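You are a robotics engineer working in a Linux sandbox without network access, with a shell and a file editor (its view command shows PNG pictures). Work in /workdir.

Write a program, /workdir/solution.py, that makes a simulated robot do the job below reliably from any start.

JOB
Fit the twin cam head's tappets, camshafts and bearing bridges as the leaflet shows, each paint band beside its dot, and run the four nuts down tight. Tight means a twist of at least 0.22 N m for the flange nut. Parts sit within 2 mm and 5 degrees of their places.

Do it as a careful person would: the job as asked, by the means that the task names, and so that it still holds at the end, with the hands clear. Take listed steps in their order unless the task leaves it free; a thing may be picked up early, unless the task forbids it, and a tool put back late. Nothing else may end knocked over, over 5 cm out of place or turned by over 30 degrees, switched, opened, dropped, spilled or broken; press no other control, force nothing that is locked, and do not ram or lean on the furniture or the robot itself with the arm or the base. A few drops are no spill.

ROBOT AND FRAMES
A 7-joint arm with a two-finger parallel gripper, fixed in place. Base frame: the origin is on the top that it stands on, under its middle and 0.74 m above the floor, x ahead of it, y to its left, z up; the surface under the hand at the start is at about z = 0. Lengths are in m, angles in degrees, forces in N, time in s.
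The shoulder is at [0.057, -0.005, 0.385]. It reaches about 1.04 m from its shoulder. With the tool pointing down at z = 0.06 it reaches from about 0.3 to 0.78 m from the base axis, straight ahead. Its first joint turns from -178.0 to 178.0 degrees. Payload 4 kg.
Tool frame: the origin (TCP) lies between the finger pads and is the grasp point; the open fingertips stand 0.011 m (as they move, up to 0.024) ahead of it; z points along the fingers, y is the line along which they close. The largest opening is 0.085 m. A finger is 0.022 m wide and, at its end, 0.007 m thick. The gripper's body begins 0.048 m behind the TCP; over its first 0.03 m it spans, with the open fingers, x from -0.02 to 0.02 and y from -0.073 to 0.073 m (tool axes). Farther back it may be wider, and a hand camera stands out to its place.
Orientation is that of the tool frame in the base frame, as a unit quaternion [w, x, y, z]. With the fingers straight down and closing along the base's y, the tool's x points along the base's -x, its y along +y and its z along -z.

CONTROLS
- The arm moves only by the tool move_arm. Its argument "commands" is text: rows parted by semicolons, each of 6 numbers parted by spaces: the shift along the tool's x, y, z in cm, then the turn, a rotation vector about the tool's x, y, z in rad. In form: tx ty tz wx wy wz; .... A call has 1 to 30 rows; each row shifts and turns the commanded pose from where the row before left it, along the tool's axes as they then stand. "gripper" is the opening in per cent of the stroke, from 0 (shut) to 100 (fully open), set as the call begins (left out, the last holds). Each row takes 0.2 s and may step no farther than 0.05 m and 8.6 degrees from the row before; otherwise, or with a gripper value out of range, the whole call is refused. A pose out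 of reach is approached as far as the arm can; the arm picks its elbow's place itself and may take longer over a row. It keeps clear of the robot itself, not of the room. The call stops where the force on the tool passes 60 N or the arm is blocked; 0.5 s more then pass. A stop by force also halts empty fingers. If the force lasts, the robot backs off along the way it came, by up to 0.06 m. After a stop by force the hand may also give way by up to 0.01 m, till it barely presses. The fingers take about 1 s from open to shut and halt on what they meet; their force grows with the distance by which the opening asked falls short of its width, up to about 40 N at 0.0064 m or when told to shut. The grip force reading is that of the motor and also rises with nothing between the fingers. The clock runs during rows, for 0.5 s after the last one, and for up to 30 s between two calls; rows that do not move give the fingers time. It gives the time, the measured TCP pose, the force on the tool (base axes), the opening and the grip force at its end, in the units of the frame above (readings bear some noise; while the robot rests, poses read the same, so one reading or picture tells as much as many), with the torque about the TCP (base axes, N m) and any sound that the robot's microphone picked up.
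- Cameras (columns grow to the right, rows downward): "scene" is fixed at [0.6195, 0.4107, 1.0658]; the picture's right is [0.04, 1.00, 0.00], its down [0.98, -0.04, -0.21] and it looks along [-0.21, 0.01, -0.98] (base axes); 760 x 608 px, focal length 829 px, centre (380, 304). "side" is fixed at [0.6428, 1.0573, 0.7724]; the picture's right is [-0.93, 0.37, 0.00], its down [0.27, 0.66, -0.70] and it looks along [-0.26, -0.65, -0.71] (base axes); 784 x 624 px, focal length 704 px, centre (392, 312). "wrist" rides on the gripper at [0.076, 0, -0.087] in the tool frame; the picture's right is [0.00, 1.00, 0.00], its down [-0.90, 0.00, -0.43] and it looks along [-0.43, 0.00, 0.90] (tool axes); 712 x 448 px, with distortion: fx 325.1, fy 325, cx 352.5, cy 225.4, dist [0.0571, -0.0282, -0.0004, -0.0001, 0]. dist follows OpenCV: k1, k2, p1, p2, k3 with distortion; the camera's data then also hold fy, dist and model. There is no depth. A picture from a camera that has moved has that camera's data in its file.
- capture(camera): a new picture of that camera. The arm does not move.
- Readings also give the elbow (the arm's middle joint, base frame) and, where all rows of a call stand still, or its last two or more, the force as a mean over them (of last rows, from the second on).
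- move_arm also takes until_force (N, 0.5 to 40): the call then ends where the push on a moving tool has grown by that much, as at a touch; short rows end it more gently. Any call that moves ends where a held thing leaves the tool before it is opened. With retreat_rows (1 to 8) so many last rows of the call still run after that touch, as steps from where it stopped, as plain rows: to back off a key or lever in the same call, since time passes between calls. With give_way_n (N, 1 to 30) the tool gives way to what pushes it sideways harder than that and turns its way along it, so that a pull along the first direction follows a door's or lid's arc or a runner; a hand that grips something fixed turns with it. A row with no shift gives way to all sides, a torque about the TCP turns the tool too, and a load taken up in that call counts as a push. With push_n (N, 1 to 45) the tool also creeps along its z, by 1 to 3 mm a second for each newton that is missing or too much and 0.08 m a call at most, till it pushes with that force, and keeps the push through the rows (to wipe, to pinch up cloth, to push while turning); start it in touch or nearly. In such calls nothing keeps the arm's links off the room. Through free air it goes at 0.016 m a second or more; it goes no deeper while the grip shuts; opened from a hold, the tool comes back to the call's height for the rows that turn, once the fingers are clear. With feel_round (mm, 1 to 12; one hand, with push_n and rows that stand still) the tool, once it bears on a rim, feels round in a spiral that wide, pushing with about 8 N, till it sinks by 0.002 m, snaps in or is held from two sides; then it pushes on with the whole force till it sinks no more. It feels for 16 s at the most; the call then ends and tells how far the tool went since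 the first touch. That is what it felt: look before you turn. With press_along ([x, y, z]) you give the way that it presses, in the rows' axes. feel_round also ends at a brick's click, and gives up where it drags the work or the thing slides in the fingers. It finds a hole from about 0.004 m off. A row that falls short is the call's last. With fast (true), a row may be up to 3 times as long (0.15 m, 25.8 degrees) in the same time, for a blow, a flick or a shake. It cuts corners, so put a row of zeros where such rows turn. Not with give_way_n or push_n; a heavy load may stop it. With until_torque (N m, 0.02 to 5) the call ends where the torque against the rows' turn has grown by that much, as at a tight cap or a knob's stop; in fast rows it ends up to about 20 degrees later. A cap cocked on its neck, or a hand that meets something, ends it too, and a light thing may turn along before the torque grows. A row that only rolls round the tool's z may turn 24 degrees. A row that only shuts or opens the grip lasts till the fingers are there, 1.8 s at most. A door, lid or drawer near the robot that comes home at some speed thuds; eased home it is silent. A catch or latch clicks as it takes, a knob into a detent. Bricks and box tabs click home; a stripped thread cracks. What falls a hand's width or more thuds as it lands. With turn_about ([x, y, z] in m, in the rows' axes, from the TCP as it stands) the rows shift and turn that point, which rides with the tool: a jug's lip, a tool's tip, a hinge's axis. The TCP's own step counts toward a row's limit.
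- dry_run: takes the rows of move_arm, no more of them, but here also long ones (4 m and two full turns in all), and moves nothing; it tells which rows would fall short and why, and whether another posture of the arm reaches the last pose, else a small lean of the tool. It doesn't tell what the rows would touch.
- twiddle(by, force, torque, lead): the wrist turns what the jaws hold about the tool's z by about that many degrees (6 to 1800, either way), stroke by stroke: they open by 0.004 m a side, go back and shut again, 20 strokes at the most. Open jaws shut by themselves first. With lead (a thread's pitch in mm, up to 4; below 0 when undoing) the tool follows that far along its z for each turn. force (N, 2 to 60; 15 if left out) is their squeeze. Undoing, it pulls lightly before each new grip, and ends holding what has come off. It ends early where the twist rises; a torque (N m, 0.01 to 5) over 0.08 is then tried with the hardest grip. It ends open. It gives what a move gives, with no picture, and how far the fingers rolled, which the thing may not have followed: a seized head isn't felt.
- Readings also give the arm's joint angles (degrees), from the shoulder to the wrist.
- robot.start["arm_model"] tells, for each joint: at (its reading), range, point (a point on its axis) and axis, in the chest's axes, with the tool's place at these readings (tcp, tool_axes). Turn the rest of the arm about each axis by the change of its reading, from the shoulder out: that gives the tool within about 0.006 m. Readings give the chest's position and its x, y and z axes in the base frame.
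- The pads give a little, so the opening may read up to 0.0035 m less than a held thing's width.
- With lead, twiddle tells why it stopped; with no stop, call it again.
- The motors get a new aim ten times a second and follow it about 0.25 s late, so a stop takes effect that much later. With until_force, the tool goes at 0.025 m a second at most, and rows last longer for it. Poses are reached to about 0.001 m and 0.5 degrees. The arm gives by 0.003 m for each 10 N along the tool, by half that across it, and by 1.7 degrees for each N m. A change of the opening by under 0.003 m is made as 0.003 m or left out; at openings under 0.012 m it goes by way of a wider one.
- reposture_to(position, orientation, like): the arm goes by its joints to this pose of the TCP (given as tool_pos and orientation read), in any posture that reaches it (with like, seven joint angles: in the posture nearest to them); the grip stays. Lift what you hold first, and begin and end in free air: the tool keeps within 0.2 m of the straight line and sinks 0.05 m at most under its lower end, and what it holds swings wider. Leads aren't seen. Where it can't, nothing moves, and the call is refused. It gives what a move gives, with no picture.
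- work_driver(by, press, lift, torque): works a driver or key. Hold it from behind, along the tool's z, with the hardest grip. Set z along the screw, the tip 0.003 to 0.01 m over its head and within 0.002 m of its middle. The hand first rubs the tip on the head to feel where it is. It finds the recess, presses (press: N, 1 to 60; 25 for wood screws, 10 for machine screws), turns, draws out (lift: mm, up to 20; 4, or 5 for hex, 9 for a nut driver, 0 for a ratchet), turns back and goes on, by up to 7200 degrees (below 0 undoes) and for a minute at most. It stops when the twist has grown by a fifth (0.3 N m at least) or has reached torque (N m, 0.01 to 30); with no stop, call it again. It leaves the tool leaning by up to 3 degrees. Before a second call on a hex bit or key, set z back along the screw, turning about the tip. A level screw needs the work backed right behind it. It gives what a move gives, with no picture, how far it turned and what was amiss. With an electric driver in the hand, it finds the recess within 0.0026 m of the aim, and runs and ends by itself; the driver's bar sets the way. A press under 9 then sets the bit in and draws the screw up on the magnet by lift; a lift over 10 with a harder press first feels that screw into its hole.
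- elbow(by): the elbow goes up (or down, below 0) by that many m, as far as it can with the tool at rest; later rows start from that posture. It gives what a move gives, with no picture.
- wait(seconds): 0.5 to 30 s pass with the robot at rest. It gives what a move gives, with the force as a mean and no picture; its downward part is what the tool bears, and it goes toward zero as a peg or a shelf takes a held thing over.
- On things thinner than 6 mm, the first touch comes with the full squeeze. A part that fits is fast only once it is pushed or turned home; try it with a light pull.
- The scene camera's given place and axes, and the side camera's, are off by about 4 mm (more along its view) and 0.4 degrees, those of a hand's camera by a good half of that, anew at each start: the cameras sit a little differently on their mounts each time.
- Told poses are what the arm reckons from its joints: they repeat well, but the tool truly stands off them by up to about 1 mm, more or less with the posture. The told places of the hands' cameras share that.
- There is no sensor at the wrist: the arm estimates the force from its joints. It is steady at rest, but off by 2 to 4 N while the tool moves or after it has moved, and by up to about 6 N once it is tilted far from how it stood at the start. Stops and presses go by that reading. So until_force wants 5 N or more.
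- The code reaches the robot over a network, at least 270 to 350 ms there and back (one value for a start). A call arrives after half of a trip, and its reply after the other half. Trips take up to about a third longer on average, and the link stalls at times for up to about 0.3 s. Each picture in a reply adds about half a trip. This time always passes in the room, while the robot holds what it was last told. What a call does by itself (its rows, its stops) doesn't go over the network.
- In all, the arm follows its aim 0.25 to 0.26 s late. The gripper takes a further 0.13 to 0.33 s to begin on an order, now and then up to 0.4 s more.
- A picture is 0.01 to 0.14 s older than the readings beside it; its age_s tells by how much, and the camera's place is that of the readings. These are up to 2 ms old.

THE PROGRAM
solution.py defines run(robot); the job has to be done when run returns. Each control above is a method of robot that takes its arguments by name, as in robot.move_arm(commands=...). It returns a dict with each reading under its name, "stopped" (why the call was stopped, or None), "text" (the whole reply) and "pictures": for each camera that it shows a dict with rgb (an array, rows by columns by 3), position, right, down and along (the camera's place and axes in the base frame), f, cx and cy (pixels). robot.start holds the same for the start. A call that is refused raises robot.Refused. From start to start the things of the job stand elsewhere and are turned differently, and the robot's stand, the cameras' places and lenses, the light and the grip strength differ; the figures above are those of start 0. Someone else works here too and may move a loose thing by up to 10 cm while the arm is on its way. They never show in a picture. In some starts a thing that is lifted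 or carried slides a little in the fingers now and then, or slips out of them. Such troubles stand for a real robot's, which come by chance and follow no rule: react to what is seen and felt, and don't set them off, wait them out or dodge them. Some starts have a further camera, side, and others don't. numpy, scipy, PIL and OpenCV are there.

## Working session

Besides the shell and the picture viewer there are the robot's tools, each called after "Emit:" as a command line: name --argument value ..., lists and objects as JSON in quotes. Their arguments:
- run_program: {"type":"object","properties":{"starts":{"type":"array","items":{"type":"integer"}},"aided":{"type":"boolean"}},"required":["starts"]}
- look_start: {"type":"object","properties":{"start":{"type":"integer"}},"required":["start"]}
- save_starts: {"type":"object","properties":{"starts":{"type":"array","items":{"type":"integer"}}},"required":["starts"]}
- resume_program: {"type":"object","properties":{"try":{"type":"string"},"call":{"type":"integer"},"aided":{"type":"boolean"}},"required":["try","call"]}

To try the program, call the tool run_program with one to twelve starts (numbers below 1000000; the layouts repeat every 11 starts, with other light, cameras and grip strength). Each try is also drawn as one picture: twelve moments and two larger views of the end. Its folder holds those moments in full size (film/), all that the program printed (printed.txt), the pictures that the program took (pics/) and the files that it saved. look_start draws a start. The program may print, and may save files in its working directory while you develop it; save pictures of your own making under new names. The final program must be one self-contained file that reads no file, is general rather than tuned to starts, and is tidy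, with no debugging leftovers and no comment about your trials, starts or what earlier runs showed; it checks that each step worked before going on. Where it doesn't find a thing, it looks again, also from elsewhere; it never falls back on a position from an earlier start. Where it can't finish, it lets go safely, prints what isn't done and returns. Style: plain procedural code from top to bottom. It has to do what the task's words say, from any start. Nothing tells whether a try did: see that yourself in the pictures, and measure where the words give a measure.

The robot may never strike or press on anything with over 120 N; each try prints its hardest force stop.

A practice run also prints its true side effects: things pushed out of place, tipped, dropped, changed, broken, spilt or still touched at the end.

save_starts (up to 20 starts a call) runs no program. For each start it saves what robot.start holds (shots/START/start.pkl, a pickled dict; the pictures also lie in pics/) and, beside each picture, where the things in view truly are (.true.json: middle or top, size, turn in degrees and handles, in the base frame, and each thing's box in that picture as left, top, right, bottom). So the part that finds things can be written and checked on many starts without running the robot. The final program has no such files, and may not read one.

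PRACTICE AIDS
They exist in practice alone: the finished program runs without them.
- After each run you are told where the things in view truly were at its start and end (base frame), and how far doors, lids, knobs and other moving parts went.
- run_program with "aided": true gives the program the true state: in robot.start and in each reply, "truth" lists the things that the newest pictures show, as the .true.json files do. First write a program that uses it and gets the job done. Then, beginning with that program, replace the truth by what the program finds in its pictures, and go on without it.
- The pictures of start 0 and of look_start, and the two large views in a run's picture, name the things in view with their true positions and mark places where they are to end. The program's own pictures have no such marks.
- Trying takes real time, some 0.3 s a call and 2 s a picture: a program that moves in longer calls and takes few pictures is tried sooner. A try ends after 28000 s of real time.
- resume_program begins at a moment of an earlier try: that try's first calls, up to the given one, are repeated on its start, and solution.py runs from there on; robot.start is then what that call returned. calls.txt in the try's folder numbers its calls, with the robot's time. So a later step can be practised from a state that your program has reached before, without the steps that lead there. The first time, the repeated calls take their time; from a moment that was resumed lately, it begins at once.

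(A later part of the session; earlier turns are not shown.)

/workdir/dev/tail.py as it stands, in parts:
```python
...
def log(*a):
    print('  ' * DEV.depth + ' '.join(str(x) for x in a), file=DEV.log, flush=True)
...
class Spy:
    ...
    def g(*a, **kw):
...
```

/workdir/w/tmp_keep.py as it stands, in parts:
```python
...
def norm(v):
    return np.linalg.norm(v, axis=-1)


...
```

```bash
cd /workdir && ls runs/036_start73/film; ls runs/036_start73/pics | sed -n 1,400p | tr '\n' ' ' | cut -c1-200; cat dev/pics.py; cat dev/lib.py | head -60; n=$(grep -n "#274 " runs/036_start73/log.txt | head -1 | cut -d: -f1); sed -n "$((n-75)),$((n))p" runs/036_start73/log.txt | cut -c1-230
```

```text
00_0s.png
01_51s.png
02_98s.png
03_158s.png
04_249s.png
05_394s.png
06_541s.png
07_708s.png
08_873s.png
09_1079s.png
10_1335s.png
11_1569s.png
000_scene.json 000_scene.png 000_side.json 000_side.png 000_wrist.json 000_wrist.png 001_scene.json 001_scene.png 003_wrist.json 003_wrist.png 006_wrist.json 006_wrist.png 008_wrist.json 008_wrist.png
# usage: pics.py run cols scale n[@x0,y0,x1,y1] ...   -> w/a.png
import sys
exec(open('/workdir/dev/lib.py').read())
run,cols,sc=sys.argv[1],int(sys.argv[2]),float(sys.argv[3]); ims=[]
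for a in sys.argv[4:]:
    r=run
    if ':' in a: r,a=a.split(':')
    n,*c=a.split('@'); im=raw(r,int(n))[:,:,::-1]
    if c: x0,y0,x1,y1=map(int,c[0].split(',')); im=im[y0:y1,x0:x1]
    im=cv2.resize(im,None,fx=sc,fy=sc,interpolation=cv2.INTER_CUBIC if sc>1 else cv2.INTER_AREA)
    cv2.putText(im,(r[9:]+' ' if r!=run else '')+n,(4,16),0,.55,(0,255,255),2); ims.append(im)
sheet(ims,cols)
import pickle, glob, json, time
for f in ('p1','p2','p3'): exec(compile(open('/workdir/src/%s.py'%f).read(),f,'exec'))
np.set_printoptions(precision=4, suppress=True, linewidth=200)
def load(f): return pickle.load(open(f,'rb'))
arm.bias=np.zeros(3); world.mount=(np.zeros(3),np.eye(3)); world.balance=np.ones(3,np.float32); world.fitted=[]; world.held=None; world.pans=[]; world.balked=[]; world.homes={}; world.easel=np.zeros((0,3))
def truth_of(s):
    T={}
    for f in glob.glob(f'/workdir/shots/{s}/pics/*.true.json'):
        for t in json.load(open(f))['things']: T[(t['name'],tuple(t['centre']))]=t
    return list(T.values())
def draw(cam,things,name=None,sc=2):
    im=np.nan_to_num(cam.image,nan=128).clip(0,255).astype(np.uint8)[:,:,::-1]; im=cv2.resize(im,None,fx=sc,fy=sc,interpolation=cv2.INTER_CUBIC)
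    for k,pose in things:
        for u,v in project(cam,outline_of(k,pose,cam)[:,0]): cv2.circle(im,(int(round((u+.5)*sc-.5)),int(round((v+.5)*sc-.5))),1,(0,255,255),-1)
    if name: cv2.imwrite(name,im)
    return im
def cam_from(f,gap=None):
    p=load(f); arm.pose=(p['p'],p['R']); arm.gap=p.get('gap',0.0852) if gap is None else gap
    return camera_of(p,True)
def stream(f):
    out=[]
    with open(f,'rb') as h:
        while True:
            try: out.append(pickle.load(h))
            except EOFError: return out
import warnings; warnings.simplefilter('ignore')
_cache={}
def run_data(run):
    if run not in _cache: _cache[run]=(stream('/workdir/runs/%s/replies.pkl'%run),{s[0]:s for s in stream('/workdir/runs/%s/states.pkl'%run)})
    return _cache[run]
def decoded(p): return dict(p,rgb=cv2.imdecode(p['rgb'],cv2.IMREAD_COLOR))
def at(run,n):
    """restore world/arm as at picture n and return its cam"""
    R,S=run_data(run); vars(world).update(S[n][1]); vars(arm).update(S[n][2])
    name,p=list(R[n][2]['pictures'].items())[0]
    return camera_of(decoded(p),name=='wrist')
def raw(run,n): return list(map(decoded,run_data(run)[0][n][2]['pictures'].values()))[0]['rgb']
def sheet(ims,cols,name='/workdir/w/a.png'):
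    H=max(i.shape[0] for i in ims);W=max(i.shape[1] for i in ims)
    ims=[cv2.copyMakeBorder(i,0,H-i.shape[0],0,W-i.shape[1],0) for i in ims]
    while len(ims)%cols: ims.append(np.zeros_like(ims[0]))
    cv2.imwrite(name,np.vstack([np.hstack(ims[k:k+cols]) for k in range(0,len(ims),cols)]))
def sh(t): return '{%s %s y%.1f n%d s%.2f m%.2f d%s %s}'%(t.kind,(t.pose[0]*1000).round(1),heading(t.pose[1][:,0])/DEG,t.count,t.share,t.match,(t.shift[:3]*1000).round(1),(t.shift[3:]/DEG).round(1))
def stream(f):
    out=[]
    with open(f,'rb') as h:
        while True:
            try: out.append(pickle.load(h))
            except EOFError: return out
def run_data(run):
    if run not in _cache:
        _cache.clear(); _cache[run]=(stream('/workdir/runs/%s/replies.pkl'%run),{s[0]:s for s in stream('/workdir/runs/%s/states.pkl'%run)})
    return _cache[run]
def truth_at(run,n):
    t=run_data(run)[0][n][2].get('truth',[]); return t['things'] if isinstance(t,dict) else t
  > set_down <[-27.4 327.4  36.9] y2.6 l[ 0.2 -3. ]>
    #223 t364.5 13r <[-28.1 327.  170.7] y3.0 l[ 0.2 -3. ]> e[-0.7 -0.4  0.7] F[-1.4 -0.4 -4.1] T-0.10 g19.5/27 j7 -118  
    #224 t371.1 29r <[-27.2 327.   56.7] y2.6 l[ 0.2 -3.1]> e[ 0.2 -0.4 -0.3] F[-1.  -1.2 -2.5] T0.12 g19.5/26 j7 -125 until_force=14 
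    < lower_to  -0.0002812
    #225 t373.4 6r <[-27.1 327.6  37.3] y2.8 l[ 0.2 -3. ]> e[0.3 0.2 4.3] F[-0.9 -1.6 -3.7] T0.01 g19.5/27 j7 -125 until_force=6 stopped in row 6: the force on the tool changed by as much as was asked; the commanded pose now lies 
    < lower_to  0.004319
    #226 t375.2 1r <[-27.  327.4  37.3] y2.8 l[ 0.2 -3. ]> e[0.4 0.1 0. ] F[-1.5 -1.5  1.1] T0.04 g24.0/0 j7 -125 gap=0.024 
    #227 t376.4 2r <[-27.6 329.2  76.8] y2.8 l[ 0.2 -3. ]> e[-0.1 -0.2 -0.4] F[-1.3 -1.6  0. ] T-0.21 g24.0/0 j7 -123  
  < set_down  True
  > find_part exhaust camshaft [-27.6 329.2   0. ]
    > find_head
      #228 t379.9 13r <[256.7 321.9 246.2] y-43.4 l[-0.1 -0. ]> e[ 0.7 -0.6 -0.4] F[-1.4 -0.1  1. ] T-0.06 g24.0/0 j7 -105  
      #229 pic wrist settle[ 0.1 -0.4  0.1] e[ 0.3 -0.3 -0. ]
      < head_in  <[259.2 320.7   0. ] y-107.3>
    < find_head  True
    > survey [(array([0.6, 0.3, 0. ]), 0.33, ['inlet tappet', 'exhaust tappet', 'nut'], np.float64(1.0225486402566624)) (array([0.3, 0.3, 0. ]), 0.44, [], np.float64(0.5333019497385978)) (array([-0. ,  0.3,  0. ]), 0.33, ['inlet c
      #230 t383.3 1r <[256.3 322.  246.3] y-43.3 l[-0.   0.1]> e[-0.3  0.2  0. ] F[-1.4 -0.1  0.9] T-0.05 g24.0/0 j7 -105  
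      #231 t385.4 1r <[256.3 322.  246.1] y-43.7 tilt180 to-0> e[-0.3  0.2 -0.2] F[-2.1  0.1  1.1] T-0.06 g85.1/0 j7 -106 gap=0.0852 
      #232 t389.8 18r <[614.8 332.  251.6] y88.5 l[0.2 0.1]> e[-0.5 -0.3 -1.3] F[-0.9 -1.3  1.1] T-0.06 g85.1/0 j7 44  
      #233 pic wrist settle[1.1 0.4 1.6] e[0.3 0.1 0.1]
      < parts_in  [{nut <[692.8 358.5  19. ] y24.6> n79 s0.96 m0.71 d[-0.3  0.3  0. ] [0.  0.  0.6]} {nut <[544.4 385.   19. ] y28.5> n75 s0.90 m0.68 d[-0.4 -0.   0. ] [ 0.  -0.  -1.5]} {nut <[593.9 376.3  19. ] y17.2> n85 s0.94 m
      #234 t393.6 11r <[259.7 359.5 359.7] y88.5 l[ 0.3 -0.2]> e[-0.   0.5  0.6] F[-0.9  0.3  1.3] T-0.15 g85.1/0 j7 10  
      #235 pic wrist settle[-0.1 -0.1 -0.6] e[-0.1  0.2  0. ]
      #236 t396.8 9r <[ -3.4 346.5 252.6] y88.6 l[ 0.2 -0.1]> e[-0.3  0.6 -0.2] F[-1.2 -1.7  1.4] T-0.04 g85.1/0 j7 -36  
      #237 pic wrist settle[0.3 0.3 0. ] e[ 0.   0.3 -0.1]
      < parts_in  [{exhaust camshaft <[-18.9 328.3  32. ] y-175.8> n175 s0.93 m0.56 d[ 0.8 -1.5  0. ] [ 0.  -0.   0.2]}]
      < parts_in  [{bridge <[ 15.3 403.7  23. ] y-177.4> n108 s1.00 m0.87 d[0.1 0.2 0. ] [0.  0.  0.2]} {bridge <[ 16.9 369.6  23. ] y-177.3> n108 s1.00 m0.86 d[0.1 0.  0. ] [ 0.   0.  -0.2]}]
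      #238 t402.7 21r <[ -5.8 327.2 253.2] y-109.4 l[ 0.  -0.2]> e[0.7 0.4 0.4] F[-1.4 -0.1  0.4] T-0.21 g85.1/0 j7 91  
      #239 elbow [275.7 229.  664. ] -> [115.  134.  780.2] tool moved [-0.4 -0.3 -0.3] j7 130 st position: [-0.0001, -0.0, 0.3849] chest axes: [[1.0, 0.0, 0.0], [0.0, 1.0, 0.0], [0.0, 0.0, 1.0]]
      #240 pic wrist settle[-0.2 -0.5 -0.2] e[-0. -0. -0.]
      < parts_in  [{exhaust camshaft <[-18.5 327.6  32. ] y-177.5> n182 s0.97 m0.63 d[0.9 1.9 0. ] [-0.  -0.  -1.5]}]
      < parts_in  [{bridge <[ 17.1 369.1  23. ] y2.6> n108 s1.00 m0.85 d[0.3 0.1 0. ] [ 0.  -0.   0.2]} {bridge <[ 15.5 403.1  23. ] y2.6> n108 s1.00 m0.85 d[-0.   0.3  0. ] [ 0.  -0.   0.2]}]
      #242 t416.7 43r <[258.6 283.6 360.6] y-91.3 l[ 0.1 -0.1]> e[0.5 1.1 1.5] F[-1.5 -0.7  0.4] T-0.13 g85.1/0 j7 -142  
      #243 pic wrist settle[-0.3 -0.4 -0.6] e[0.1 0.1 0.3]
      #244 t420.3 11r <[614.8 311.6 252.6] y-91.1 l[ 0.2 -0.2]> e[-0.1 -1.1 -0.2] F[-2.4 -0.9 -0.7] T-0.04 g85.1/0 j7 -111  
      #245 pic wrist settle[0.2 0.3 0.8] e[ 0.1 -0.2  0.2]
      < parts_in  [{nut <[692.8 357.9  19. ] y23.5> n81 s1.00 m0.77 d[0.2 0.1 0. ] [-0.  -0.  -0.5]} {nut <[643.4 366.7  19. ] y18.9> n81 s1.00 m0.76 d[-0.3  0.   0. ] [0.  0.  0.9]} {nut <[594.2 375.5  19. ] y17.0> n81 s1.00 m0.7
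    < survey  [pic233 pic235 pic237 pic240]
    > inspect exhaust camshaft [-18.5 327.6  32. ]
      #247 t426.5 16r <[ 29.6 298.  171.3] y-31.5 l[ 0.3 -0. ]> e[-0.3  0.2  1.3] F[ 0.4 -0.3  1.1] T-0.01 g85.1/0 j7 -140  
      #248 t427.8 1r <[ 29.2 297.8 158.9] y-31.6 l[0.1 0. ]> e[-0.7 -0.   0.8] F[-0.5  0.1  0.6] T-0.01 g85.1/0 j7 -141 until_force=12 
      #249 pic wrist settle[ 0.1 -0.2 -0.2] e[-0.3 -0.1  0.2]
      #251 t432.2 13r <[ 11.3 376.7 170.2] y58.6 l[-0.  -0.3]> e[0.1 0.6 0.2] F[-0.4 -1.1  0. ] T0.03 g85.1/0 j7 -73  
      #252 t433.5 1r <[ 11.1 376.2 158.2] y58.4 l[-0.  -0.3]> e[-0.1  0.1  0.1] F[-0.4 -1.1  2. ] T0.06 g85.1/0 j7 -74 until_force=12 
      #253 pic wrist settle[-0.  -0.2  0. ] e[-0.1 -0.   0.1]
      #255 t437.8 13r <[-67.1 357.9 170.8] y148.7 l[-0.1 -0.1]> e[-0.1  0.5  0.8] F[-0.5 -0.6  0.9] T-0.12 g85.1/0 j7 -13  
      #256 t439.1 1r <[-67.4 357.  158.3] y148.5 l[-0.2 -0.1]> e[-0.4 -0.4  0.2] F[-0.1 -0.4  1.6] T0.05 g85.1/0 j7 -14 until_force=12 
      #257 pic wrist settle[0.2 0.1 0.2] e[-0.1 -0.1  0.2]
      #258 dry would fall short: row 4, 5, 6 (row 4: the arm would meet the robot's body; short by 0.027 
      #259 dry would fall short: row 2, 3, 4, 5 (row 2: the arm would meet the robot's body; short by 0.0
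      #261 t444.2 13r <[-13.2 337.6 187.7] y-121.2 l[ 0.1 -0.2]> e[-0.3  0.7  0.2] F[-1.1  0.4  1.5] T-0.08 g85.1/0 j7 71  
      #262 elbow [271.9 278.  619. ] -> [ 94.9 195.  755.9] tool moved [0.3 0.3 0.3] j7 114 st position: [-0.0001, -0.0, 0.3849] chest axes: [[1.0, 0.0, 0.0], [0.0, 1.0, 0.0], [0.0, 0.0, 1.0]]
      #263 t448.2 1r <[-12.6 336.8 188.1] y-121.4 tilt180 to0> e[ 0.3 -0.1  0.6] F[-1.   1.1  0.4] T-0.16 g85.1/0 j7 114 until_force=12 
      #264 pic wrist settle[-0.1 -0.4 -0.1] e[ 0. -0.  0.]
      < lying_at  {score=0.944 edges=0.6622 hue=0.7046 pose=<[-18.7 327.5  33.4] y2.7>}
      < fit right_way_round {exhaust camshaft <[-18.8 327.5  33.4] y-177.4 tilt3 to-84> n1540 s0.92 m0.64 d[-0.1  0.2  0.4] [ 4.6  1.1 -0.4]}
      < right_way_round  <[-18.8 327.5  33.4] y-177.4 tilt3 to-84>
      < at_rest  <[-18.8 327.5  33.4] y-177.4 tilt3 to-84>
    < inspect  True
  < find_part  None
  < step_at  None
  #265 t456.8 1r <[-12.5 336.6 188.1] y-121.4 tilt180 to0> e[0.2 0.2 0.1] F[-1.1  1.1  0.3] T-0.17 g27.5/0 j7 114 gap=0.028 
  < plan_for  {grip=<[-1.7 -2.1  9.3] y177.4 l[-23.6 -12.8]> take=<[-18.8 327.5  33.4] y-177.4 tilt3 to-84> put=<[  0. -28.  86.] y0.0>}
  > pick {kind=exhaust camshaft pose=<[-18.8 327.5  33.4] y-177.4 tilt3 to-84> stray=True} {grip=<[-1.7 -2.1  9.3] y177.4 l[-23.6 -12.8]> take=<[-18.8 327.5  33.4] y-177.4 tilt3 to-84> put=<[  0. -28.  86.] y0.0>}
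    #268 t465.4 30r <[-17.  329.2 169.4] y0.2 l[-23.9  -9.2]> e[ 0.2  0.1 -0.6] F[-2.1  0.   0.8] T0.05 g27.5/0 j7 -56  
    #269 pic wrist settle[ 0.4  0.1 -0.5] e[ 0.2  0.1 -0.4]
    < fit pick {exhaust camshaft <[-17.4 327.8  33.7] y-177.2 tilt3 to-84> n144 s0.95 m0.62 d[-1.4 -0.3  0.3] [0.  0.  0.2]}
    #270 t467.5 3r <[-16.4 337.3  89.6] y1.1 l[-24.   -9.3]> e[-0.3  0.4 -0.7] F[-1.4 -0.4  1.7] T0.15 g27.5/0 j7 -49  
    #271 pic wrist settle[0.4 0.1 0.3] e[ 0.   0.3 -0.2]
    < fit pick {exhaust camshaft <[-17.2 327.9  34.1] y-177.3 tilt3 to-84> n280 s0.89 m0.52 d[-0.2 -0.1  0.7] [ 0.   0.  -0.1]}
    #272 t471.3 12r <[-15.6 330.   43.3] y0.9 l[-23.9  -9.2]> e[0.  0.5 0.5] F[-0.6 -1.   2.5] T0.03 g27.5/0 j7 -44 until_force=7 
    < lower_to  0.0004839
    #273 t473.2 1r <[-16.1 329.4  43.5] y1.1 l[-24.   -9.3]> e[-0.5 -0.1  0.7] F[-1.  -2.7  1.7] T0.05 g19.5/26 j7 -44 gap=0 
  < pick  True
  > insert {grip=<[-1.7 -2.1  9.3] y177.4 l[-23.6 -12.8]> take=<[-18.8 327.5  33.4] y-177.4 tilt3 to-84> put=<[  0. -28.  86.] y0.0>}
    #274 t477.0 15r <[230.6 330.6 170.2] y70.1 l[-23.3 -12.7]> e[-0.3 -0.2  0.2] F[-2.  -1.1 -3.6] T0.06 g19.5/26 j7 -10  
```

View /workdir/runs/036_start73/film.png

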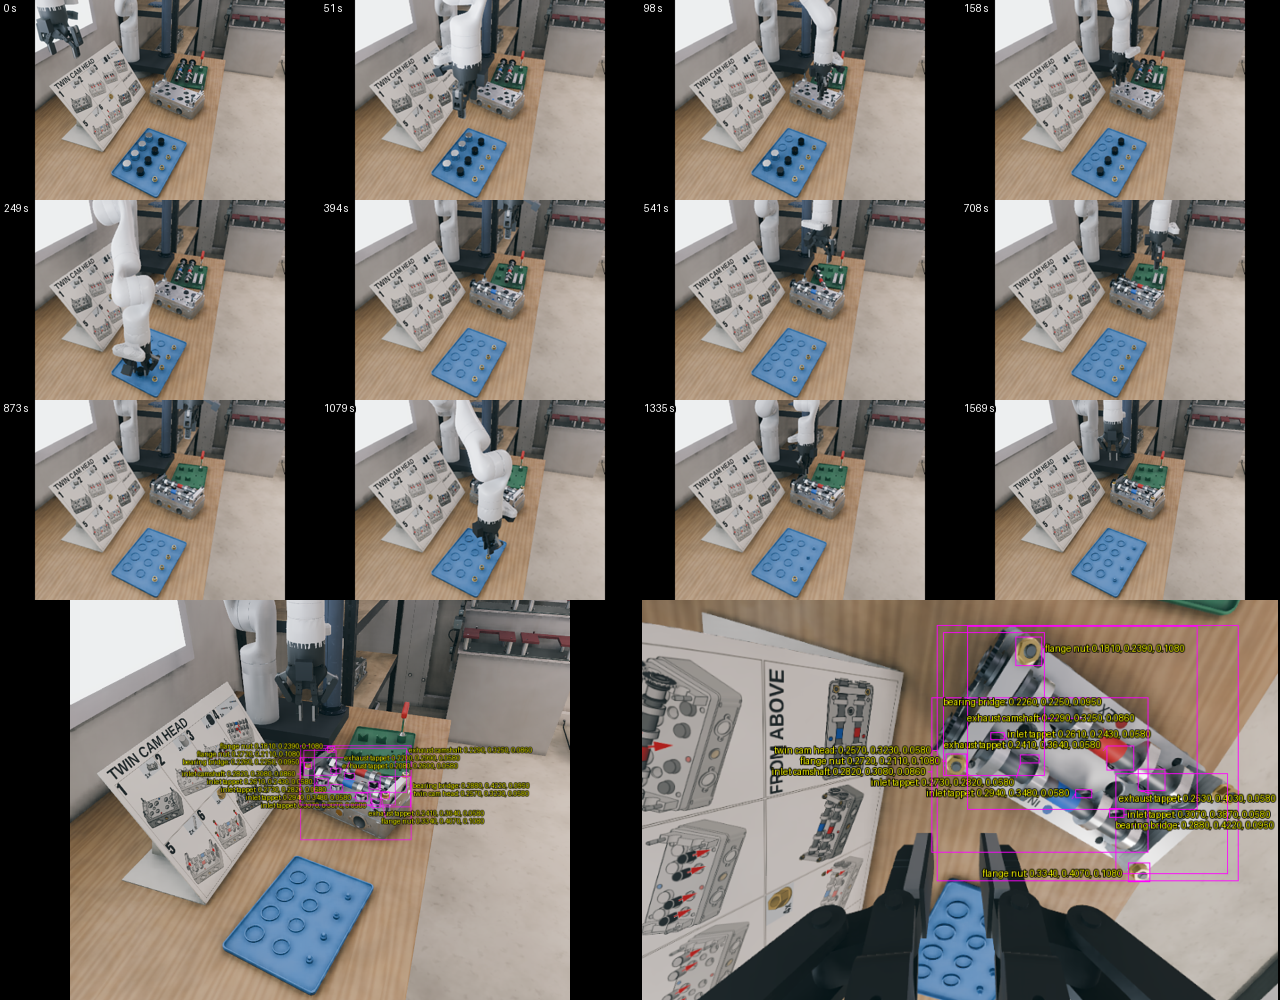

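```bash
cd /workdir && n=$(grep -n "#223 " runs/036_start73/log.txt | head -1 | cut -d: -f1); sed -n "$((n-70)),$((n))p" runs/036_start73/log.txt | cut -c1-210; python3 dev/pics.py 036_start73 3 0.75 275 277 297 299 301 280
```

```text
  > insert {grip=<[ 8.  -0.6  5.4] y180.0 l[ 0. -6.]> take=<[-16.5 271.2  32. ] y-177.3> put=<[ 0. 28. 86.] y0.0>}
    #193 t323.2 15r <[283.4 304.8 170.1] y72.4 l[ 0. -6.]> e[0.5 0.5 0.1] F[-1.1 -0.7 -3.8] T-0.04 g19.5/27 j7 -26  
    #194 pic wrist settle[-0.5  0.4  0.2] e[0.  0.4 0.1]
    < fit measure_held {inlet camshaft <[285.4 310.8 165. ] y-107.5> n40 s0.83 m0.54 d[1.5 0.5 0.5] [ 0.  -0.2 -0. ]}
    < fit measure_held {inlet camshaft <[285.9 312.3 162.5] y-107.5> n11 s0.21 m0.35 d[ 0.   0.3 -1.5] [ 0. -0. -0.]}
    < fit track_head {head <[258.1 320.9   0. ] y-107.3> n163 s0.85 m0.65 d[-0.8 -0.8  0. ] [ 0. -0.  0.]}
    #195 t325.3 3r <[281.7 305.5 122. ] y72.5 l[-0.  -6.1]> e[-0.6  0.1  0.1] F[ 0.1  0.7 -2.9] T0.06 g19.5/27 j7 -34  
    #196 pic wrist settle[ 0.3 -0.2  0.1] e[-0.2  0.   0.1]
    < fit track_head {head <[258.4 320.6   0. ] y-107.3> n116 s0.75 m0.65 d[0.1 0.4 0. ] [-0.  0.  0.]}
    #197 t327.4 3r <[282.7 305.8 111.3] y72.4 l[-0.  -6.1]> e[0.1 0.7 0.3] F[-0.1  1.  -2.6] T-0.02 g19.5/27 j7 -35 until_force=8 
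    < lower_to  0.0003481
    #198 t329.2 5r <[282.7 305.9  91.9] y72.7 l[ 0.  -6.1]> e[0.1 0.8 0.4] F[-1.8 -2.4 -3.4] T0.12 g19.5/27 j7 -38 until_force=8 
    < lower_to  0.0004346
  < insert  True
  #199 t330.6 1r <[283.3 305.   91.9] y72.7 l[ 0.  -6.1]> e[ 0.7 -0.1  0.4] F[-1.  -1.   1.2] T-0.09 g24.0/0 j7 -38 gap=0.024 
  #200 t331.9 2r <[278.9 306.5 131.6] y72.7 l[ 0.  -6.1]> e[0.2 0.1 0.4] F[-0.3 -1.1  0.7] T-0.10 g24.0/0 j7 -32  
  > secure ('inlet camshaft', (array([0. , 0. , 0.1]), array([[1., 0., 0.],
       [0., 1., 0.],
       [0., 0., 1.]]))) 0.086
    > seated inlet camshaft <[ 0. 28. 86.] y0.0>
      #201 pic wrist settle[ 0.1  0.2 -0.2] e[0.2 0.2 0.1]
      < fit track_head {head <[258.2 320.6   0. ] y-107.3> n167 s0.82 m0.67 d[ 0.1 -0.2  0. ] [ 0.  0. -0.]}
      < fit height_over {inlet camshaft <[285.  312.3  86.2] y-107.3> n108 s0.87 m0.68 d[-0.   0.1  0.2] [ 0. -0. -0.]}
      < height_over  0.0001808
    < seated  True
  < secure  None
< fit_part  True
> fit_part exhaust camshaft
  < step_at  None
  #202 t333.7 1r <[279.  306.5 131.2] y72.7 l[ 0.  -6.1]> e[ 0.1  0.  -0.1] F[-0.3 -1.1  0.5] T-0.07 g28.0/0 j7 -32 gap=0.028 
  < plan_for  {grip=<[ 8.  -0.2  4.6] y180.0 l[ 0. -3.]> take=<[-19.6 328.   32. ] y-176.0> put=<[  0. -28.  86.] y0.0>}
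  > pick {exhaust camshaft <[-19.6 328.   32. ] y-176.0> n164 s0.87 m0.58 d[ 1.2 -1.5 -0. ] [-0. -0.  0.]} {grip=<[ 8.  -0.2  4.6] y180.0 l[ 0. -3.]> take=<[-19.6 328.   32. ] y-176.0> put=<[  0. -28.  86.] y0.
    #205 t337.9 12r <[-27.8 327.6 170.4] y4.0 l[ 0.1 -3.1]> e[-0.3 -0.1  0.4] F[-1.  -0.3  1.6] T0.01 g28.0/0 j7 -118  
    #206 pic wrist settle[ 0.1  0.2 -0.4] e[-0.1  0.   0. ]
    < fit pick {exhaust camshaft <[-19.4 327.8  32.3] y-177.3> n167 s0.97 m0.64 d[-0.2  0.3  0.3] [ 0.   0.  -1.3]}
    #207 t340.1 4r <[-27.2 329.9  84.4] y2.5 l[ 0.  -3.1]> e[ 0.3 -0.2 -0.2] F[-0.6  0.7  2.3] T0.04 g28.0/0 j7 -123  
    #208 pic wrist settle[0.2 0.2 0.5] e[ 0.2 -0.   0.2]
    < fit pick {exhaust camshaft <[-19.4 327.8  33.5] y-177.3> n305 s0.91 m0.61 d[ 0.  -0.   1.5] [-0.  0.  0.]}
    #209 t344.1 13r <[-27.3 327.7  36.5] y2.6 l[ 0.2 -3. ]> e[ 0.1  0.  -0.1] F[-1.5 -2.1  1.1] T-0.04 g28.0/0 j7 -124 until_force=7 
    < lower_to  -9.11e-05
    #210 t345.6 1r <[-27.4 327.4  36.9] y2.6 l[ 0.2 -3. ]> e[-0.  -0.3  0.3] F[-2.4 -2.6  1.9] T-0.03 g19.5/26 j7 -124 gap=0 
  < pick  True
  > insert {grip=<[ 8.  -0.2  4.6] y180.0 l[ 0. -3.]> take=<[-19.6 328.   32. ] y-176.0> put=<[  0. -28.  86.] y0.0>}
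    #211 t349.4 15r <[229.9 321.  169.7] y72.3 l[ 0.4 -2.9]> e[ 0.8 -0.3 -0.3] F[-1.8 -1.3 -4.5] T-0.16 g19.5/27 j7 -32  
    #212 pic wrist settle[-0.2  0.1 -0. ] e[ 0.3 -0.  -0.2]
    < fit measure_held {exhaust camshaft <[232.1 327.3 165.2] y-107.7> n43 s0.90 m0.65 d[1.4 0.5 0.4] [ 0.  -0.2 -0. ]}
    < fit measure_held {exhaust camshaft <[232.4 328.7 166.9] y-107.7> n37 s0.76 m0.62 d[0.  0.4 2.5] [ 0.  0. -0.]}
    < fit track_head {head <[258.4 320.4   0. ] y-107.4> n53 s0.96 m0.75 d[ 0.1  0.2 -0. ] [-0.  0. -0.]}
    #213 t351.6 3r <[229.1 321.4 119.1] y72.5 l[ 0.2 -3. ]> e[0.1 0.2 0.2] F[-0.8 -0.4 -2.5] T-0.02 g19.5/26 j7 -39  
    #214 pic wrist settle[-0.3 -0.1 -0.1] e[-0.1  0.1  0.1]
    < fit track_head {head <[258.4 320.4   0. ] y-107.4> n33 s0.77 m0.64 d[-0.   0.1 -0. ] [ 0. -0.  0.]}
    < fit track_head {head <[258.9 321.6   0. ] y-107.4> n34 s0.79 m0.67 d[-1.3  0.2  0. ] [-0.  0. -0.]}
    #215 t353.8 4r <[229.1 322.  170.2] y72.5 l[ 0.2 -3. ]> e[0.2 0.8 0.2] F[-1.3 -0.6 -4.3] T-0.09 g19.5/28 j7 -31  
    #216 pic wrist settle[-0.1 -0.  -0.2] e[0.  0.4 0. ]
    < fit measure_held {exhaust camshaft <[231.7 328.9 166.6] y-107.4> n44 s0.94 m0.64 d[ 0.6  0.1 -0.5] [ 0.  -0.2 -0. ]}
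    < fit track_head {head <[258.3 320.3   0. ] y-107.4> n56 s0.97 m0.74 d[ 0.1 -0.  -0. ] [-0.  0. -0.]}
    #217 t355.9 3r <[228.9 321.9 119.2] y72.6 l[ 0.2 -3. ]> e[-0.1  0.2 -0.2] F[-2.2 -1.6 -3.5] T0.03 g19.5/27 j7 -39  
    #218 pic wrist settle[-0.   0.2  0. ] e[-0.   0.2 -0.1]
    < fit track_head {head <[258.4 320.4   0. ] y-107.4> n33 s0.75 m0.60 d[-0.1  0.  -0. ] [ 0. -0.  0.]}
    < fit track_head {head <[258.1 319.3   0. ] y-107.4> n34 s0.77 m0.63 d[1.1 0.1 0. ] [ 0.  0. -0.]}
    #219 t358.2 4r <[229.3 321.5 170.4] y72.5 l[ 0.2 -3. ]> e[ 0.3 -0.2  0.4] F[-0.9  0.4 -6.1] T-0.15 g19.5/26 j7 -31  
    #220 pic wrist settle[-0.2 -0.  -0.3] e[ 0.1 -0.1  0.1]
    < fit measure_held {exhaust camshaft <[231.7 328.2 166.4] y-107.4> n45 s0.94 m0.63 d[ 0.3 -0.  -0.4] [ 0.  -0.1 -0. ]}
    < fit track_head {head <[258.4 320.3   0. ] y-107.4> n57 s0.93 m0.72 d[ 0.  0. -0.] [-0.  0. -0.]}
    #221 t360.3 3r <[229.1 321.6 120.5] y72.5 l[ 0.2 -3. ]> e[ 0.  -0.3  0.7] F[-1.2 -1.3 -4.3] T0.10 g19.5/26 j7 -38  
    #222 pic wrist settle[-0.2 -0.1 -0.7] e[-0.1 -0.2  0. ]
    < fit track_head {head <[258.3 320.1   0. ] y-107.4> n31 s0.70 m0.64 d[0.2 0.  0. ] [ 0.  0. -0.]}
    < fit track_head {head <[258.1 319.1   0. ] y-107.4> n34 s0.77 m0.66 d[1.2 0.1 0. ] [0. 0. 0.]}
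  < insert  False
  > set_down <[-27.4 327.4  36.9] y2.6 l[ 0.2 -3. ]>
    #223 t364.5 13r <[-28.1 327.  170.7] y3.0 l[ 0.2 -3. ]> e[-0.7 -0.4  0.7] F[-1.4 -0.4 -4.1] T-0.10 g19.5/27 j7 -118  
```

View /workdir/w/a.png

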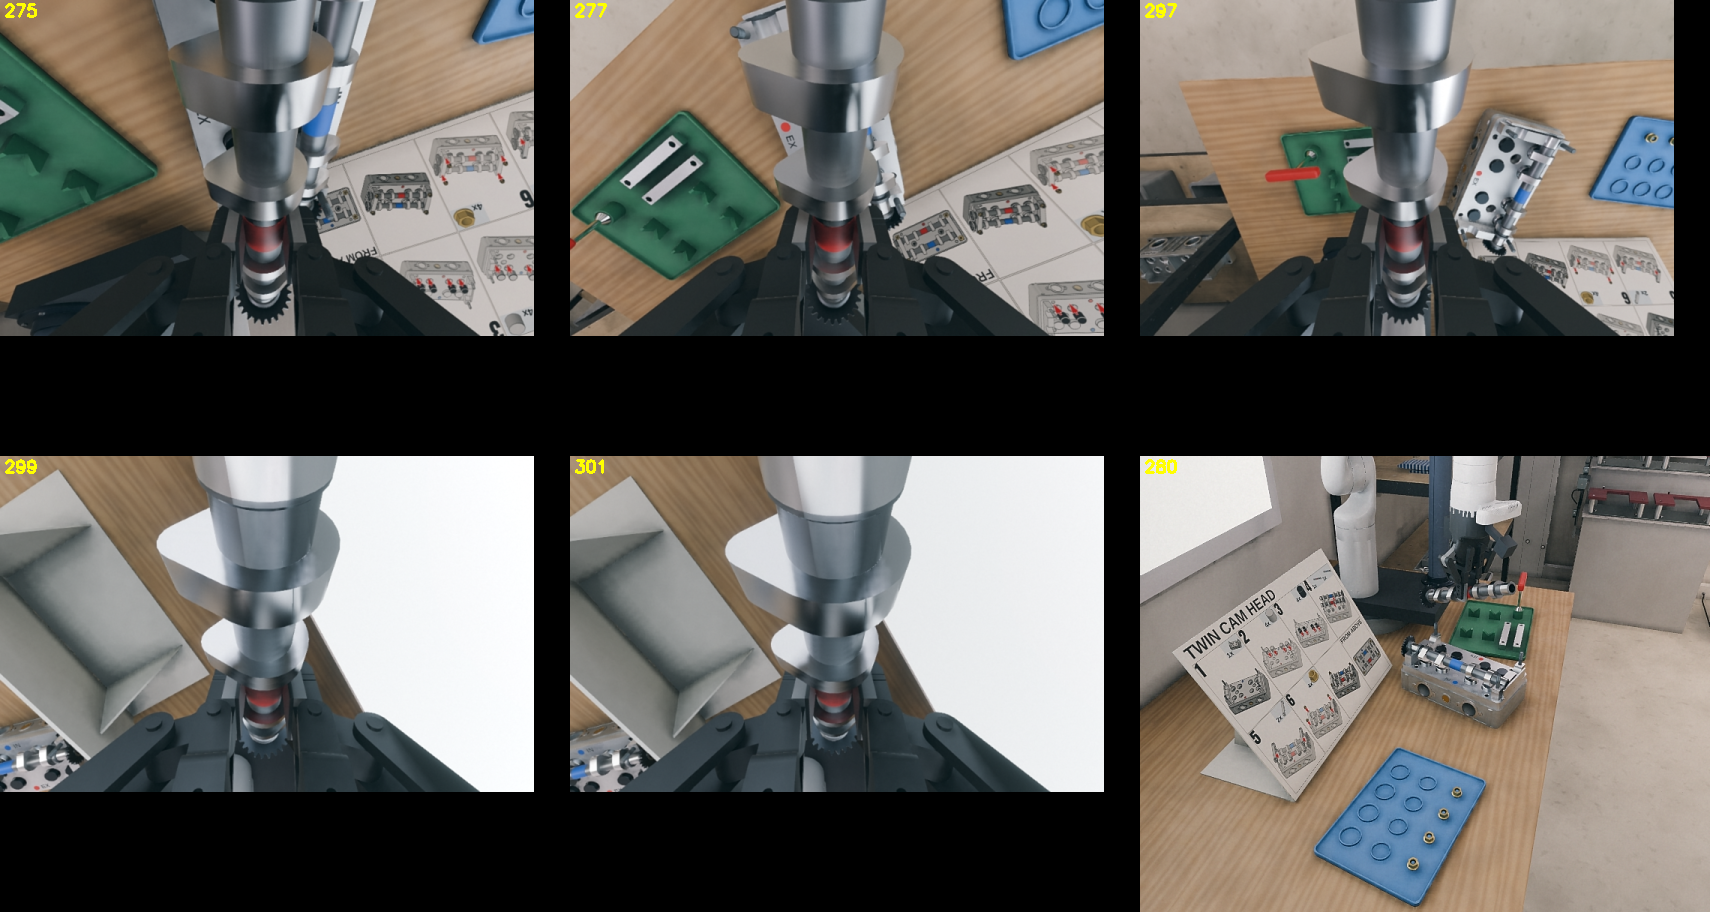

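```bash
cd /workdir && cat > w/t86.py <<'E'
import re,glob,collections,numpy as np
rows=collections.defaultdict(list)
for f in sorted(glob.glob('runs/02[6-9]*/log.txt')+glob.glob('runs/03*/log.txt')):
    kind=None;prev=False;ctx=None;k=0
    for l in open(f):
        m=re.match(r'> fit_part (.*)',l)
        if m: kind=m.group(1).strip()
        if '> insert' in l: ctx='insert';k=0
        if '> seated' in l: ctx='seated';k=0
        m=re.search(r'fit track_head .* n(\d+) s([\d.]+) m([\d.]+) d\[(.*?)\]',l)
        if m:
            if not prev: rows[(kind,ctx,k%2 if ctx=='insert' else 0)].append((int(m.group(1)),float(m.group(2)),f.split('/')[1])); k+=1
            prev=True
        else: prev=False
for key,v in sorted(rows.items(),key=str):
    n=np.array([x[0] for x in v]); s=np.array([x[1] for x in v])
    print(key,len(v),'n min/5%/med',n.min(),int(np.percentile(n,5)),int(np.median(n)),'share min/5%',s.min(),round(np.percentile(s,5),2),[x for x in v if x[0]<=35 or x[1]<=0.6][:8])
E
python3 w/t86.py
for f in runs/026*/log.txt runs/032*/log.txt runs/036*/log.txt; do echo -n "$(echo $f | cut -d/ -f2) "; grep -m3 -E "head_in" $f | cut -c1-40 | tr -d '\n' | sed 's/  */ /g'; echo " None: $(grep -c 'head_in  None' $f)"; done
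```

```text
('bridge', 'insert', 0) 72 n min/5%/med 34 94 104 share min/5% 0.31 0.89 [(34, 0.31, '032_start41')]
('bridge', 'insert', 1) 72 n min/5%/med 67 71 85 share min/5% 0.85 0.87 []
('bridge', 'seated', 0) 72 n min/5%/med 92 94 108 share min/5% 0.75 0.78 []
('exhaust camshaft', 'insert', 0) 42 n min/5%/med 26 56 65 share min/5% 0.78 0.8 [(26, 0.96, '036_start73')]
('exhaust camshaft', 'insert', 1) 41 n min/5%/med 31 33 41 share min/5% 0.65 0.69 [(35, 0.7, '032_start50'), (35, 0.69, '036_start68'), (35, 0.71, '036_start70'), (33, 0.77, '036_start73'), (33, 0.75, '036_start73'), (31, 0.7, '036_start73')]
('exhaust camshaft', 'seated', 0) 36 n min/5%/med 52 52 67 share min/5% 0.62 0.67 []
('exhaust tappet', 'insert', 0) 144 n min/5%/med 167 190 260 share min/5% 0.86 0.88 []
('exhaust tappet', 'insert', 1) 144 n min/5%/med 55 65 172 share min/5% 0.63 0.7 []
('exhaust tappet', 'seated', 0) 144 n min/5%/med 110 124 202 share min/5% 0.74 0.78 []
('inlet camshaft', 'insert', 0) 38 n min/5%/med 139 143 156 share min/5% 0.8 0.83 []
('inlet camshaft', 'insert', 1) 38 n min/5%/med 100 106 119 share min/5% 0.68 0.72 []
('inlet camshaft', 'seated', 0) 36 n min/5%/med 120 124 146 share min/5% 0.73 0.74 []
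('inlet tappet', 'insert', 0) 144 n min/5%/med 173 186 262 share min/5% 0.86 0.88 []
('inlet tappet', 'insert', 1) 144 n min/5%/med 46 58 169 share min/5% 0.67 0.7 []
('inlet tappet', 'seated', 0) 144 n min/5%/med 112 127 208 share min/5% 0.78 0.8 []
('nut', 'insert', 0) 151 n min/5%/med 22 44 105 share min/5% 0.24 0.38 [(44, 0.49, '026_start47'), (34, 0.4, '026_start47'), (88, 0.55, '026_start52'), (40, 0.33, '032_start28'), (36, 0.36, '032_start28'), (72, 0.34, '032_start28'), (39, 0.32, '032_start41'), (27, 0.26, '032_start43')]
('nut', 'insert', 1) 146 n min/5%/med 49 60 92 share min/5% 0.61 0.72 []
026_start42  < head_in <[480.3 7.5 0. ] y4.8 < head_in <[475.4 3.7 0. ] y4.8 None: 0
026_start43  < head_in None < head_in <[318.9 403.1 0. ] y175 None: 1
026_start44  < head_in <[410.6 357.9 0. ] y10. < head_in <[409.7 368.3 0. ] y11. None: 0
026_start45  < head_in <[393.2 416.7 0. ] y171 < head_in <[384. 412.8 0. ] y171 < head_in <[386.5 413.6 0. ] y1 None: 0
026_start46  < head_in <[344.2 311. 0. ] y169 < head_in <[344.3 310.8 0. ] y168 None: 0
026_start47  < head_in <[370. 336.5 0. ] y90. < head_in <[361. 332.9 0. ] y90. < head_in <[369.3 330.4 0. ] y8 None: 0
026_start48  < head_in None < head_in <[340.3 327.8 0. ] y-10 None: 1
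026_start49  < head_in None < head_in <[363.4 292.1 0. ] y156 None: 1
026_start50  < head_in <[353. 409.2 0. ] y158 < head_in <[351.9 412.8 0. ] y158 < head_in <[353.3 413.9 0. ] y1 None: 0
026_start51  < head_in <[249. 321.6 0. ] y-10 < head_in <[258.8 318.8 0. ] y-10 None: 0
026_start52  < head_in <[248. 321.7 0. ] y78. < head_in <[246. 324.6 0. ] y78. None: 0
026_start53  < head_in <[476.9 7.2 0. ] y4.9 < head_in <[475.3 1.3 0. ] y4.5 None: 0
032_start10  < head_in <[320.7 407. 0. ] y174 < head_in <[321.1 407.1 0. ] y175 None: 0
032_start13  < head_in <[338.4 314.5 0. ] y168 < head_in <[345.4 312.7 0. ] y168 < head_in <[342.7 313. 0. ] y1 None: 0
032_start27  < head_in <[366. 292.8 0. ] y156 < head_in <[363.4 290.9 0. ] y156 None: 0
032_start28  < head_in <[361.7 416.4 0. ] y158 < head_in <[349.8 414.6 0. ] y158 < head_in <[357.8 417.3 0. ] y1 None: 0
032_start30  < head_in <[241.1 327.8 0. ] y78. < head_in <[244.3 327.2 0. ] y78. None: 0
032_start31  < head_in <[483. 6. 0.] y4.7> < head_in <[475.9 4.4 0. ] y5.0 None: 0
032_start41  < head_in <[243.5 331.7 0. ] y78. < head_in <[243.6 326.3 0. ] y79. < head_in <[243.4 324.8 0. ] y7 None: 0
032_start43  < head_in None < head_in <[318.9 403.1 0. ] y175 None: 1
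032_start45  < head_in <[393.2 416.7 0. ] y171 < head_in <[384. 412.7 0. ] y171 None: 0
032_start48  < head_in None < head_in <[340.3 327.9 0. ] y-10 None: 1
032_start49  < head_in None < head_in <[363.4 292.2 0. ] y156 None: 1
032_start50  < head_in <[353. 409.2 0. ] y158 < head_in <[351.9 412.8 0. ] y158 None: 0
036_start56  < head_in <[377.9 408.9 0. ] y171 < head_in <[387. 414.1 0. ] y171 None: 0
036_start66  < head_in <[399.4 363.8 0. ] y10. < head_in <[407.9 367.6 0. ] y10. None: 0
036_start67  < head_in <[389. 411.5 0. ] y171 < head_in <[386.8 411.3 0. ] y171 < head_in <[387.1 413.7 0. ] y1 None: 0
036_start68  < head_in <[342.3 308.2 0. ] y168 < head_in <[340.8 311. 0. ] y168 None: 0
036_start69  < head_in <[355.5 337. 0. ] y91. < head_in <[365.1 331.6 0. ] y91. None: 0
036_start70  < head_in <[346.2 326.3 0. ] y-10 < head_in <[337.3 329.3 0. ] y-10 < head_in <[336.8 327. 0. ] y- None: 0
036_start71  < head_in <[367.8 286.3 0. ] y156 < head_in <[362.5 287.5 0. ] y156 None: 0
036_start72  < head_in <[350.7 419.1 0. ] y158 < head_in <[353. 413.5 0. ] y158 < head_in <[353.2 414. 0. ] y1 None: 0
036_start73  < head_in <[261.2 323.8 0. ] y-10 < head_in <[260.2 321.5 0. ] y-10 < head_in <[259.2 320.7 0. ] y- None: 12
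036_start74  < head_in <[241.5 331.4 0. ] y78. < head_in <[244.7 329.6 0. ] y78. None: 0
036_start75  < head_in <[479.4 0.3 0. ] y4.9 < head_in <[477.1 1.2 0. ] y4.7 None: 0
036_start76  < head_in None < head_in <[320.1 407.3 0. ] y175 None: 1
```

```bash
cd /workdir && cat > w/t87.py <<'E'
import re,glob,sys,numpy as np
for f in sorted(glob.glob('runs/%s*/log.txt'%sys.argv[1])):
    big=[];grip=0
    for l in open(f):
        m=re.search(r'#(\d+) t[\d.]+ .* F\[(.*?)\] T(\S+) g([\d.]+)/(\d+)',l)
        if m:
            F=np.array(m.group(2).split(),float)
            big.append((round(float(np.linalg.norm(F))),int(m.group(1)),'push' if 'push_n' in l else 'uf' if 'until_force' in l else 'ut' if 'until_torque' in l else ''))
            if abs(float(m.group(4))-12.9)<0.5: grip=int(m.group(5))
    print(f.split('/')[1],'grip',grip,sorted(big,reverse=True)[:7])
E
python3 w/t87.py 036; paste <(awk '{print $1,$2,$4}' runs/035_start56/calls.txt) <(awk '{print $2,$4}' runs/036_start56/calls.txt) | awk '{d1=$2-p1; d2=$4-p2; p1=$2; p2=$4; if ($3!=$5 || d1-d2>0.35 || d2-d1>0.35) print $0, d1, d2}' | head -40
```

```text
036_start56 grip 30 [(27, 356, 'push'), (26, 527, 'push'), (25, 626, 'push'), (25, 443, 'push'), (11, 613, ''), (11, 606, ''), (11, 592, '')]
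036_start66 grip 27 [(28, 681, 'push'), (27, 541, 'push'), (24, 447, 'push'), (23, 372, 'push'), (10, 627, ''), (7, 666, ''), (7, 390, 'uf')]
036_start67 grip 34 [(13, 664, 'uf'), (11, 605, ''), (10, 721, ''), (10, 612, ''), (9, 728, ''), (9, 707, ''), (9, 626, '')]
036_start68 grip 31 [(46, 437, 'push'), (29, 524, 'push'), (27, 716, 'push'), (26, 617, 'push'), (11, 579, ''), (10, 672, ''), (10, 665, '')]
036_start69 grip 42 [(18, 38, 'uf'), (11, 504, ''), (10, 609, ''), (10, 571, ''), (10, 540, ''), (10, 497, ''), (9, 602, '')]
036_start70 grip 39 [(16, 128, 'uf'), (8, 376, ''), (6, 375, 'uf'), (6, 196, ''), (6, 194, ''), (5, 212, ''), (5, 199, 'uf')]
036_start71 grip 41 [(15, 521, 'uf'), (12, 534, ''), (11, 523, 'push'), (9, 576, ''), (9, 569, ''), (8, 541, ''), (7, 562, '')]
036_start72 grip 33 [(26, 641, 'push'), (25, 722, 'push'), (22, 559, 'push'), (17, 477, 'push'), (17, 366, 'uf'), (12, 675, ''), (11, 696, '')]
036_start73 grip 27 [(26, 807, 'push'), (25, 658, 'push'), (23, 733, 'push'), (20, 581, 'push'), (20, 298, ''), (12, 676, 'uf'), (6, 727, 'ut')]
036_start74 grip 42 [(18, 416, 'uf'), (14, 480, ''), (14, 473, ''), (14, 449, ''), (14, 428, ''), (13, 340, 'uf'), (11, 487, '')]
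036_start75 grip 28 [(25, 526, 'push'), (24, 445, 'push'), (23, 608, 'push'), (17, 368, 'push'), (9, 581, ''), (8, 560, ''), (7, 595, '')]
036_start76 grip 41 [(9, 700, ''), (9, 676, ''), (8, 690, ''), (8, 683, ''), (8, 669, ''), (8, 638, ''), (8, 584, '')]
172 275.6 move_arm	275.8 move_arm 3.6 3.1
174 283.0 move_arm	282.4 move_arm 7.1 6.3
183 298.0 move_arm	298.1 move_arm 4.2 4.8
188 305.6 move_arm	306.7 move_arm 1.5 2.2
194 316.6 move_arm	317.0 move_arm 2.6 1.9
196 320.4 move_arm	319.9 move_arm 2.2 1.4
211 343.5 move_arm	343.9 move_arm 1.7 2.5
216 350.1 move_arm	351.0 move_arm 1.5 2.2
222 364.9 move_arm	366.3 move_arm 3.1 3.7
233 385.9 move_arm	387.0 move_arm 4.6 4
239 397.6 move_arm	398.1 move_arm 4 3.4
246 406.7 move_arm	408.6 move_arm 1.5 2.3
250 410.7 move_arm	413.2 move_arm 2.6 3.2
252 413.7 move_arm	415.5 move_arm 2.6 1.9
255 419.6 move_arm	420.6 move_arm 2.2 1.5
256 423.2 move_arm	425.0 move_arm 3.6 4.4
265 434.4 move_arm	436.9 move_arm 1.3 1.9
266 436.4 move_arm	438.1 move_arm 2 1.2
267 439.7 move_arm	440.2 move_arm 3.3 2.1
268 440.1 capture	442.7 move_arm 0.4 2.5
269 443.5 move_arm	444.2 move_arm 3.4 1.5
270 446.3 elbow	445.2 move_arm 2.8 1
271 446.7 capture	447.5 move_arm 0.4 2.3
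272 450.3 move_arm	450.7 move_arm 3.6 3.2
274 456.4 move_arm	454.6 move_arm 5.7 3.5
275 456.8 capture	457.4 elbow 0.4 2.8
276 460.2 move_arm	457.8 capture 3.4 0.4
277 460.6 capture	460.8 move_arm 0.4 3
278 463.6 move_arm	461.1 capture 3 0.3
279 464.0 capture	467.0 move_arm 0.4 5.9
280 466.4 move_arm	467.4 capture 2.4 0.4
281 466.9 dry_run	470.0 move_arm 0.5 2.6
282 467.2 dry_run	470.4 capture 0.3 0.4
283 469.3 move_arm	473.5 move_arm 2.1 3.1
285 471.5 move_arm	476.3 move_arm 1.9 2.5
286 471.9 capture	476.7 dry_run 0.4 0.4
287 474.9 move_arm	477.1 dry_run 3 0.4
288 476.6 move_arm	479.9 move_arm 1.7 2.8
289 480.0 move_arm	480.3 capture 3.4 0.4
290 480.4 capture	482.2 move_arm 0.4 1.9
```

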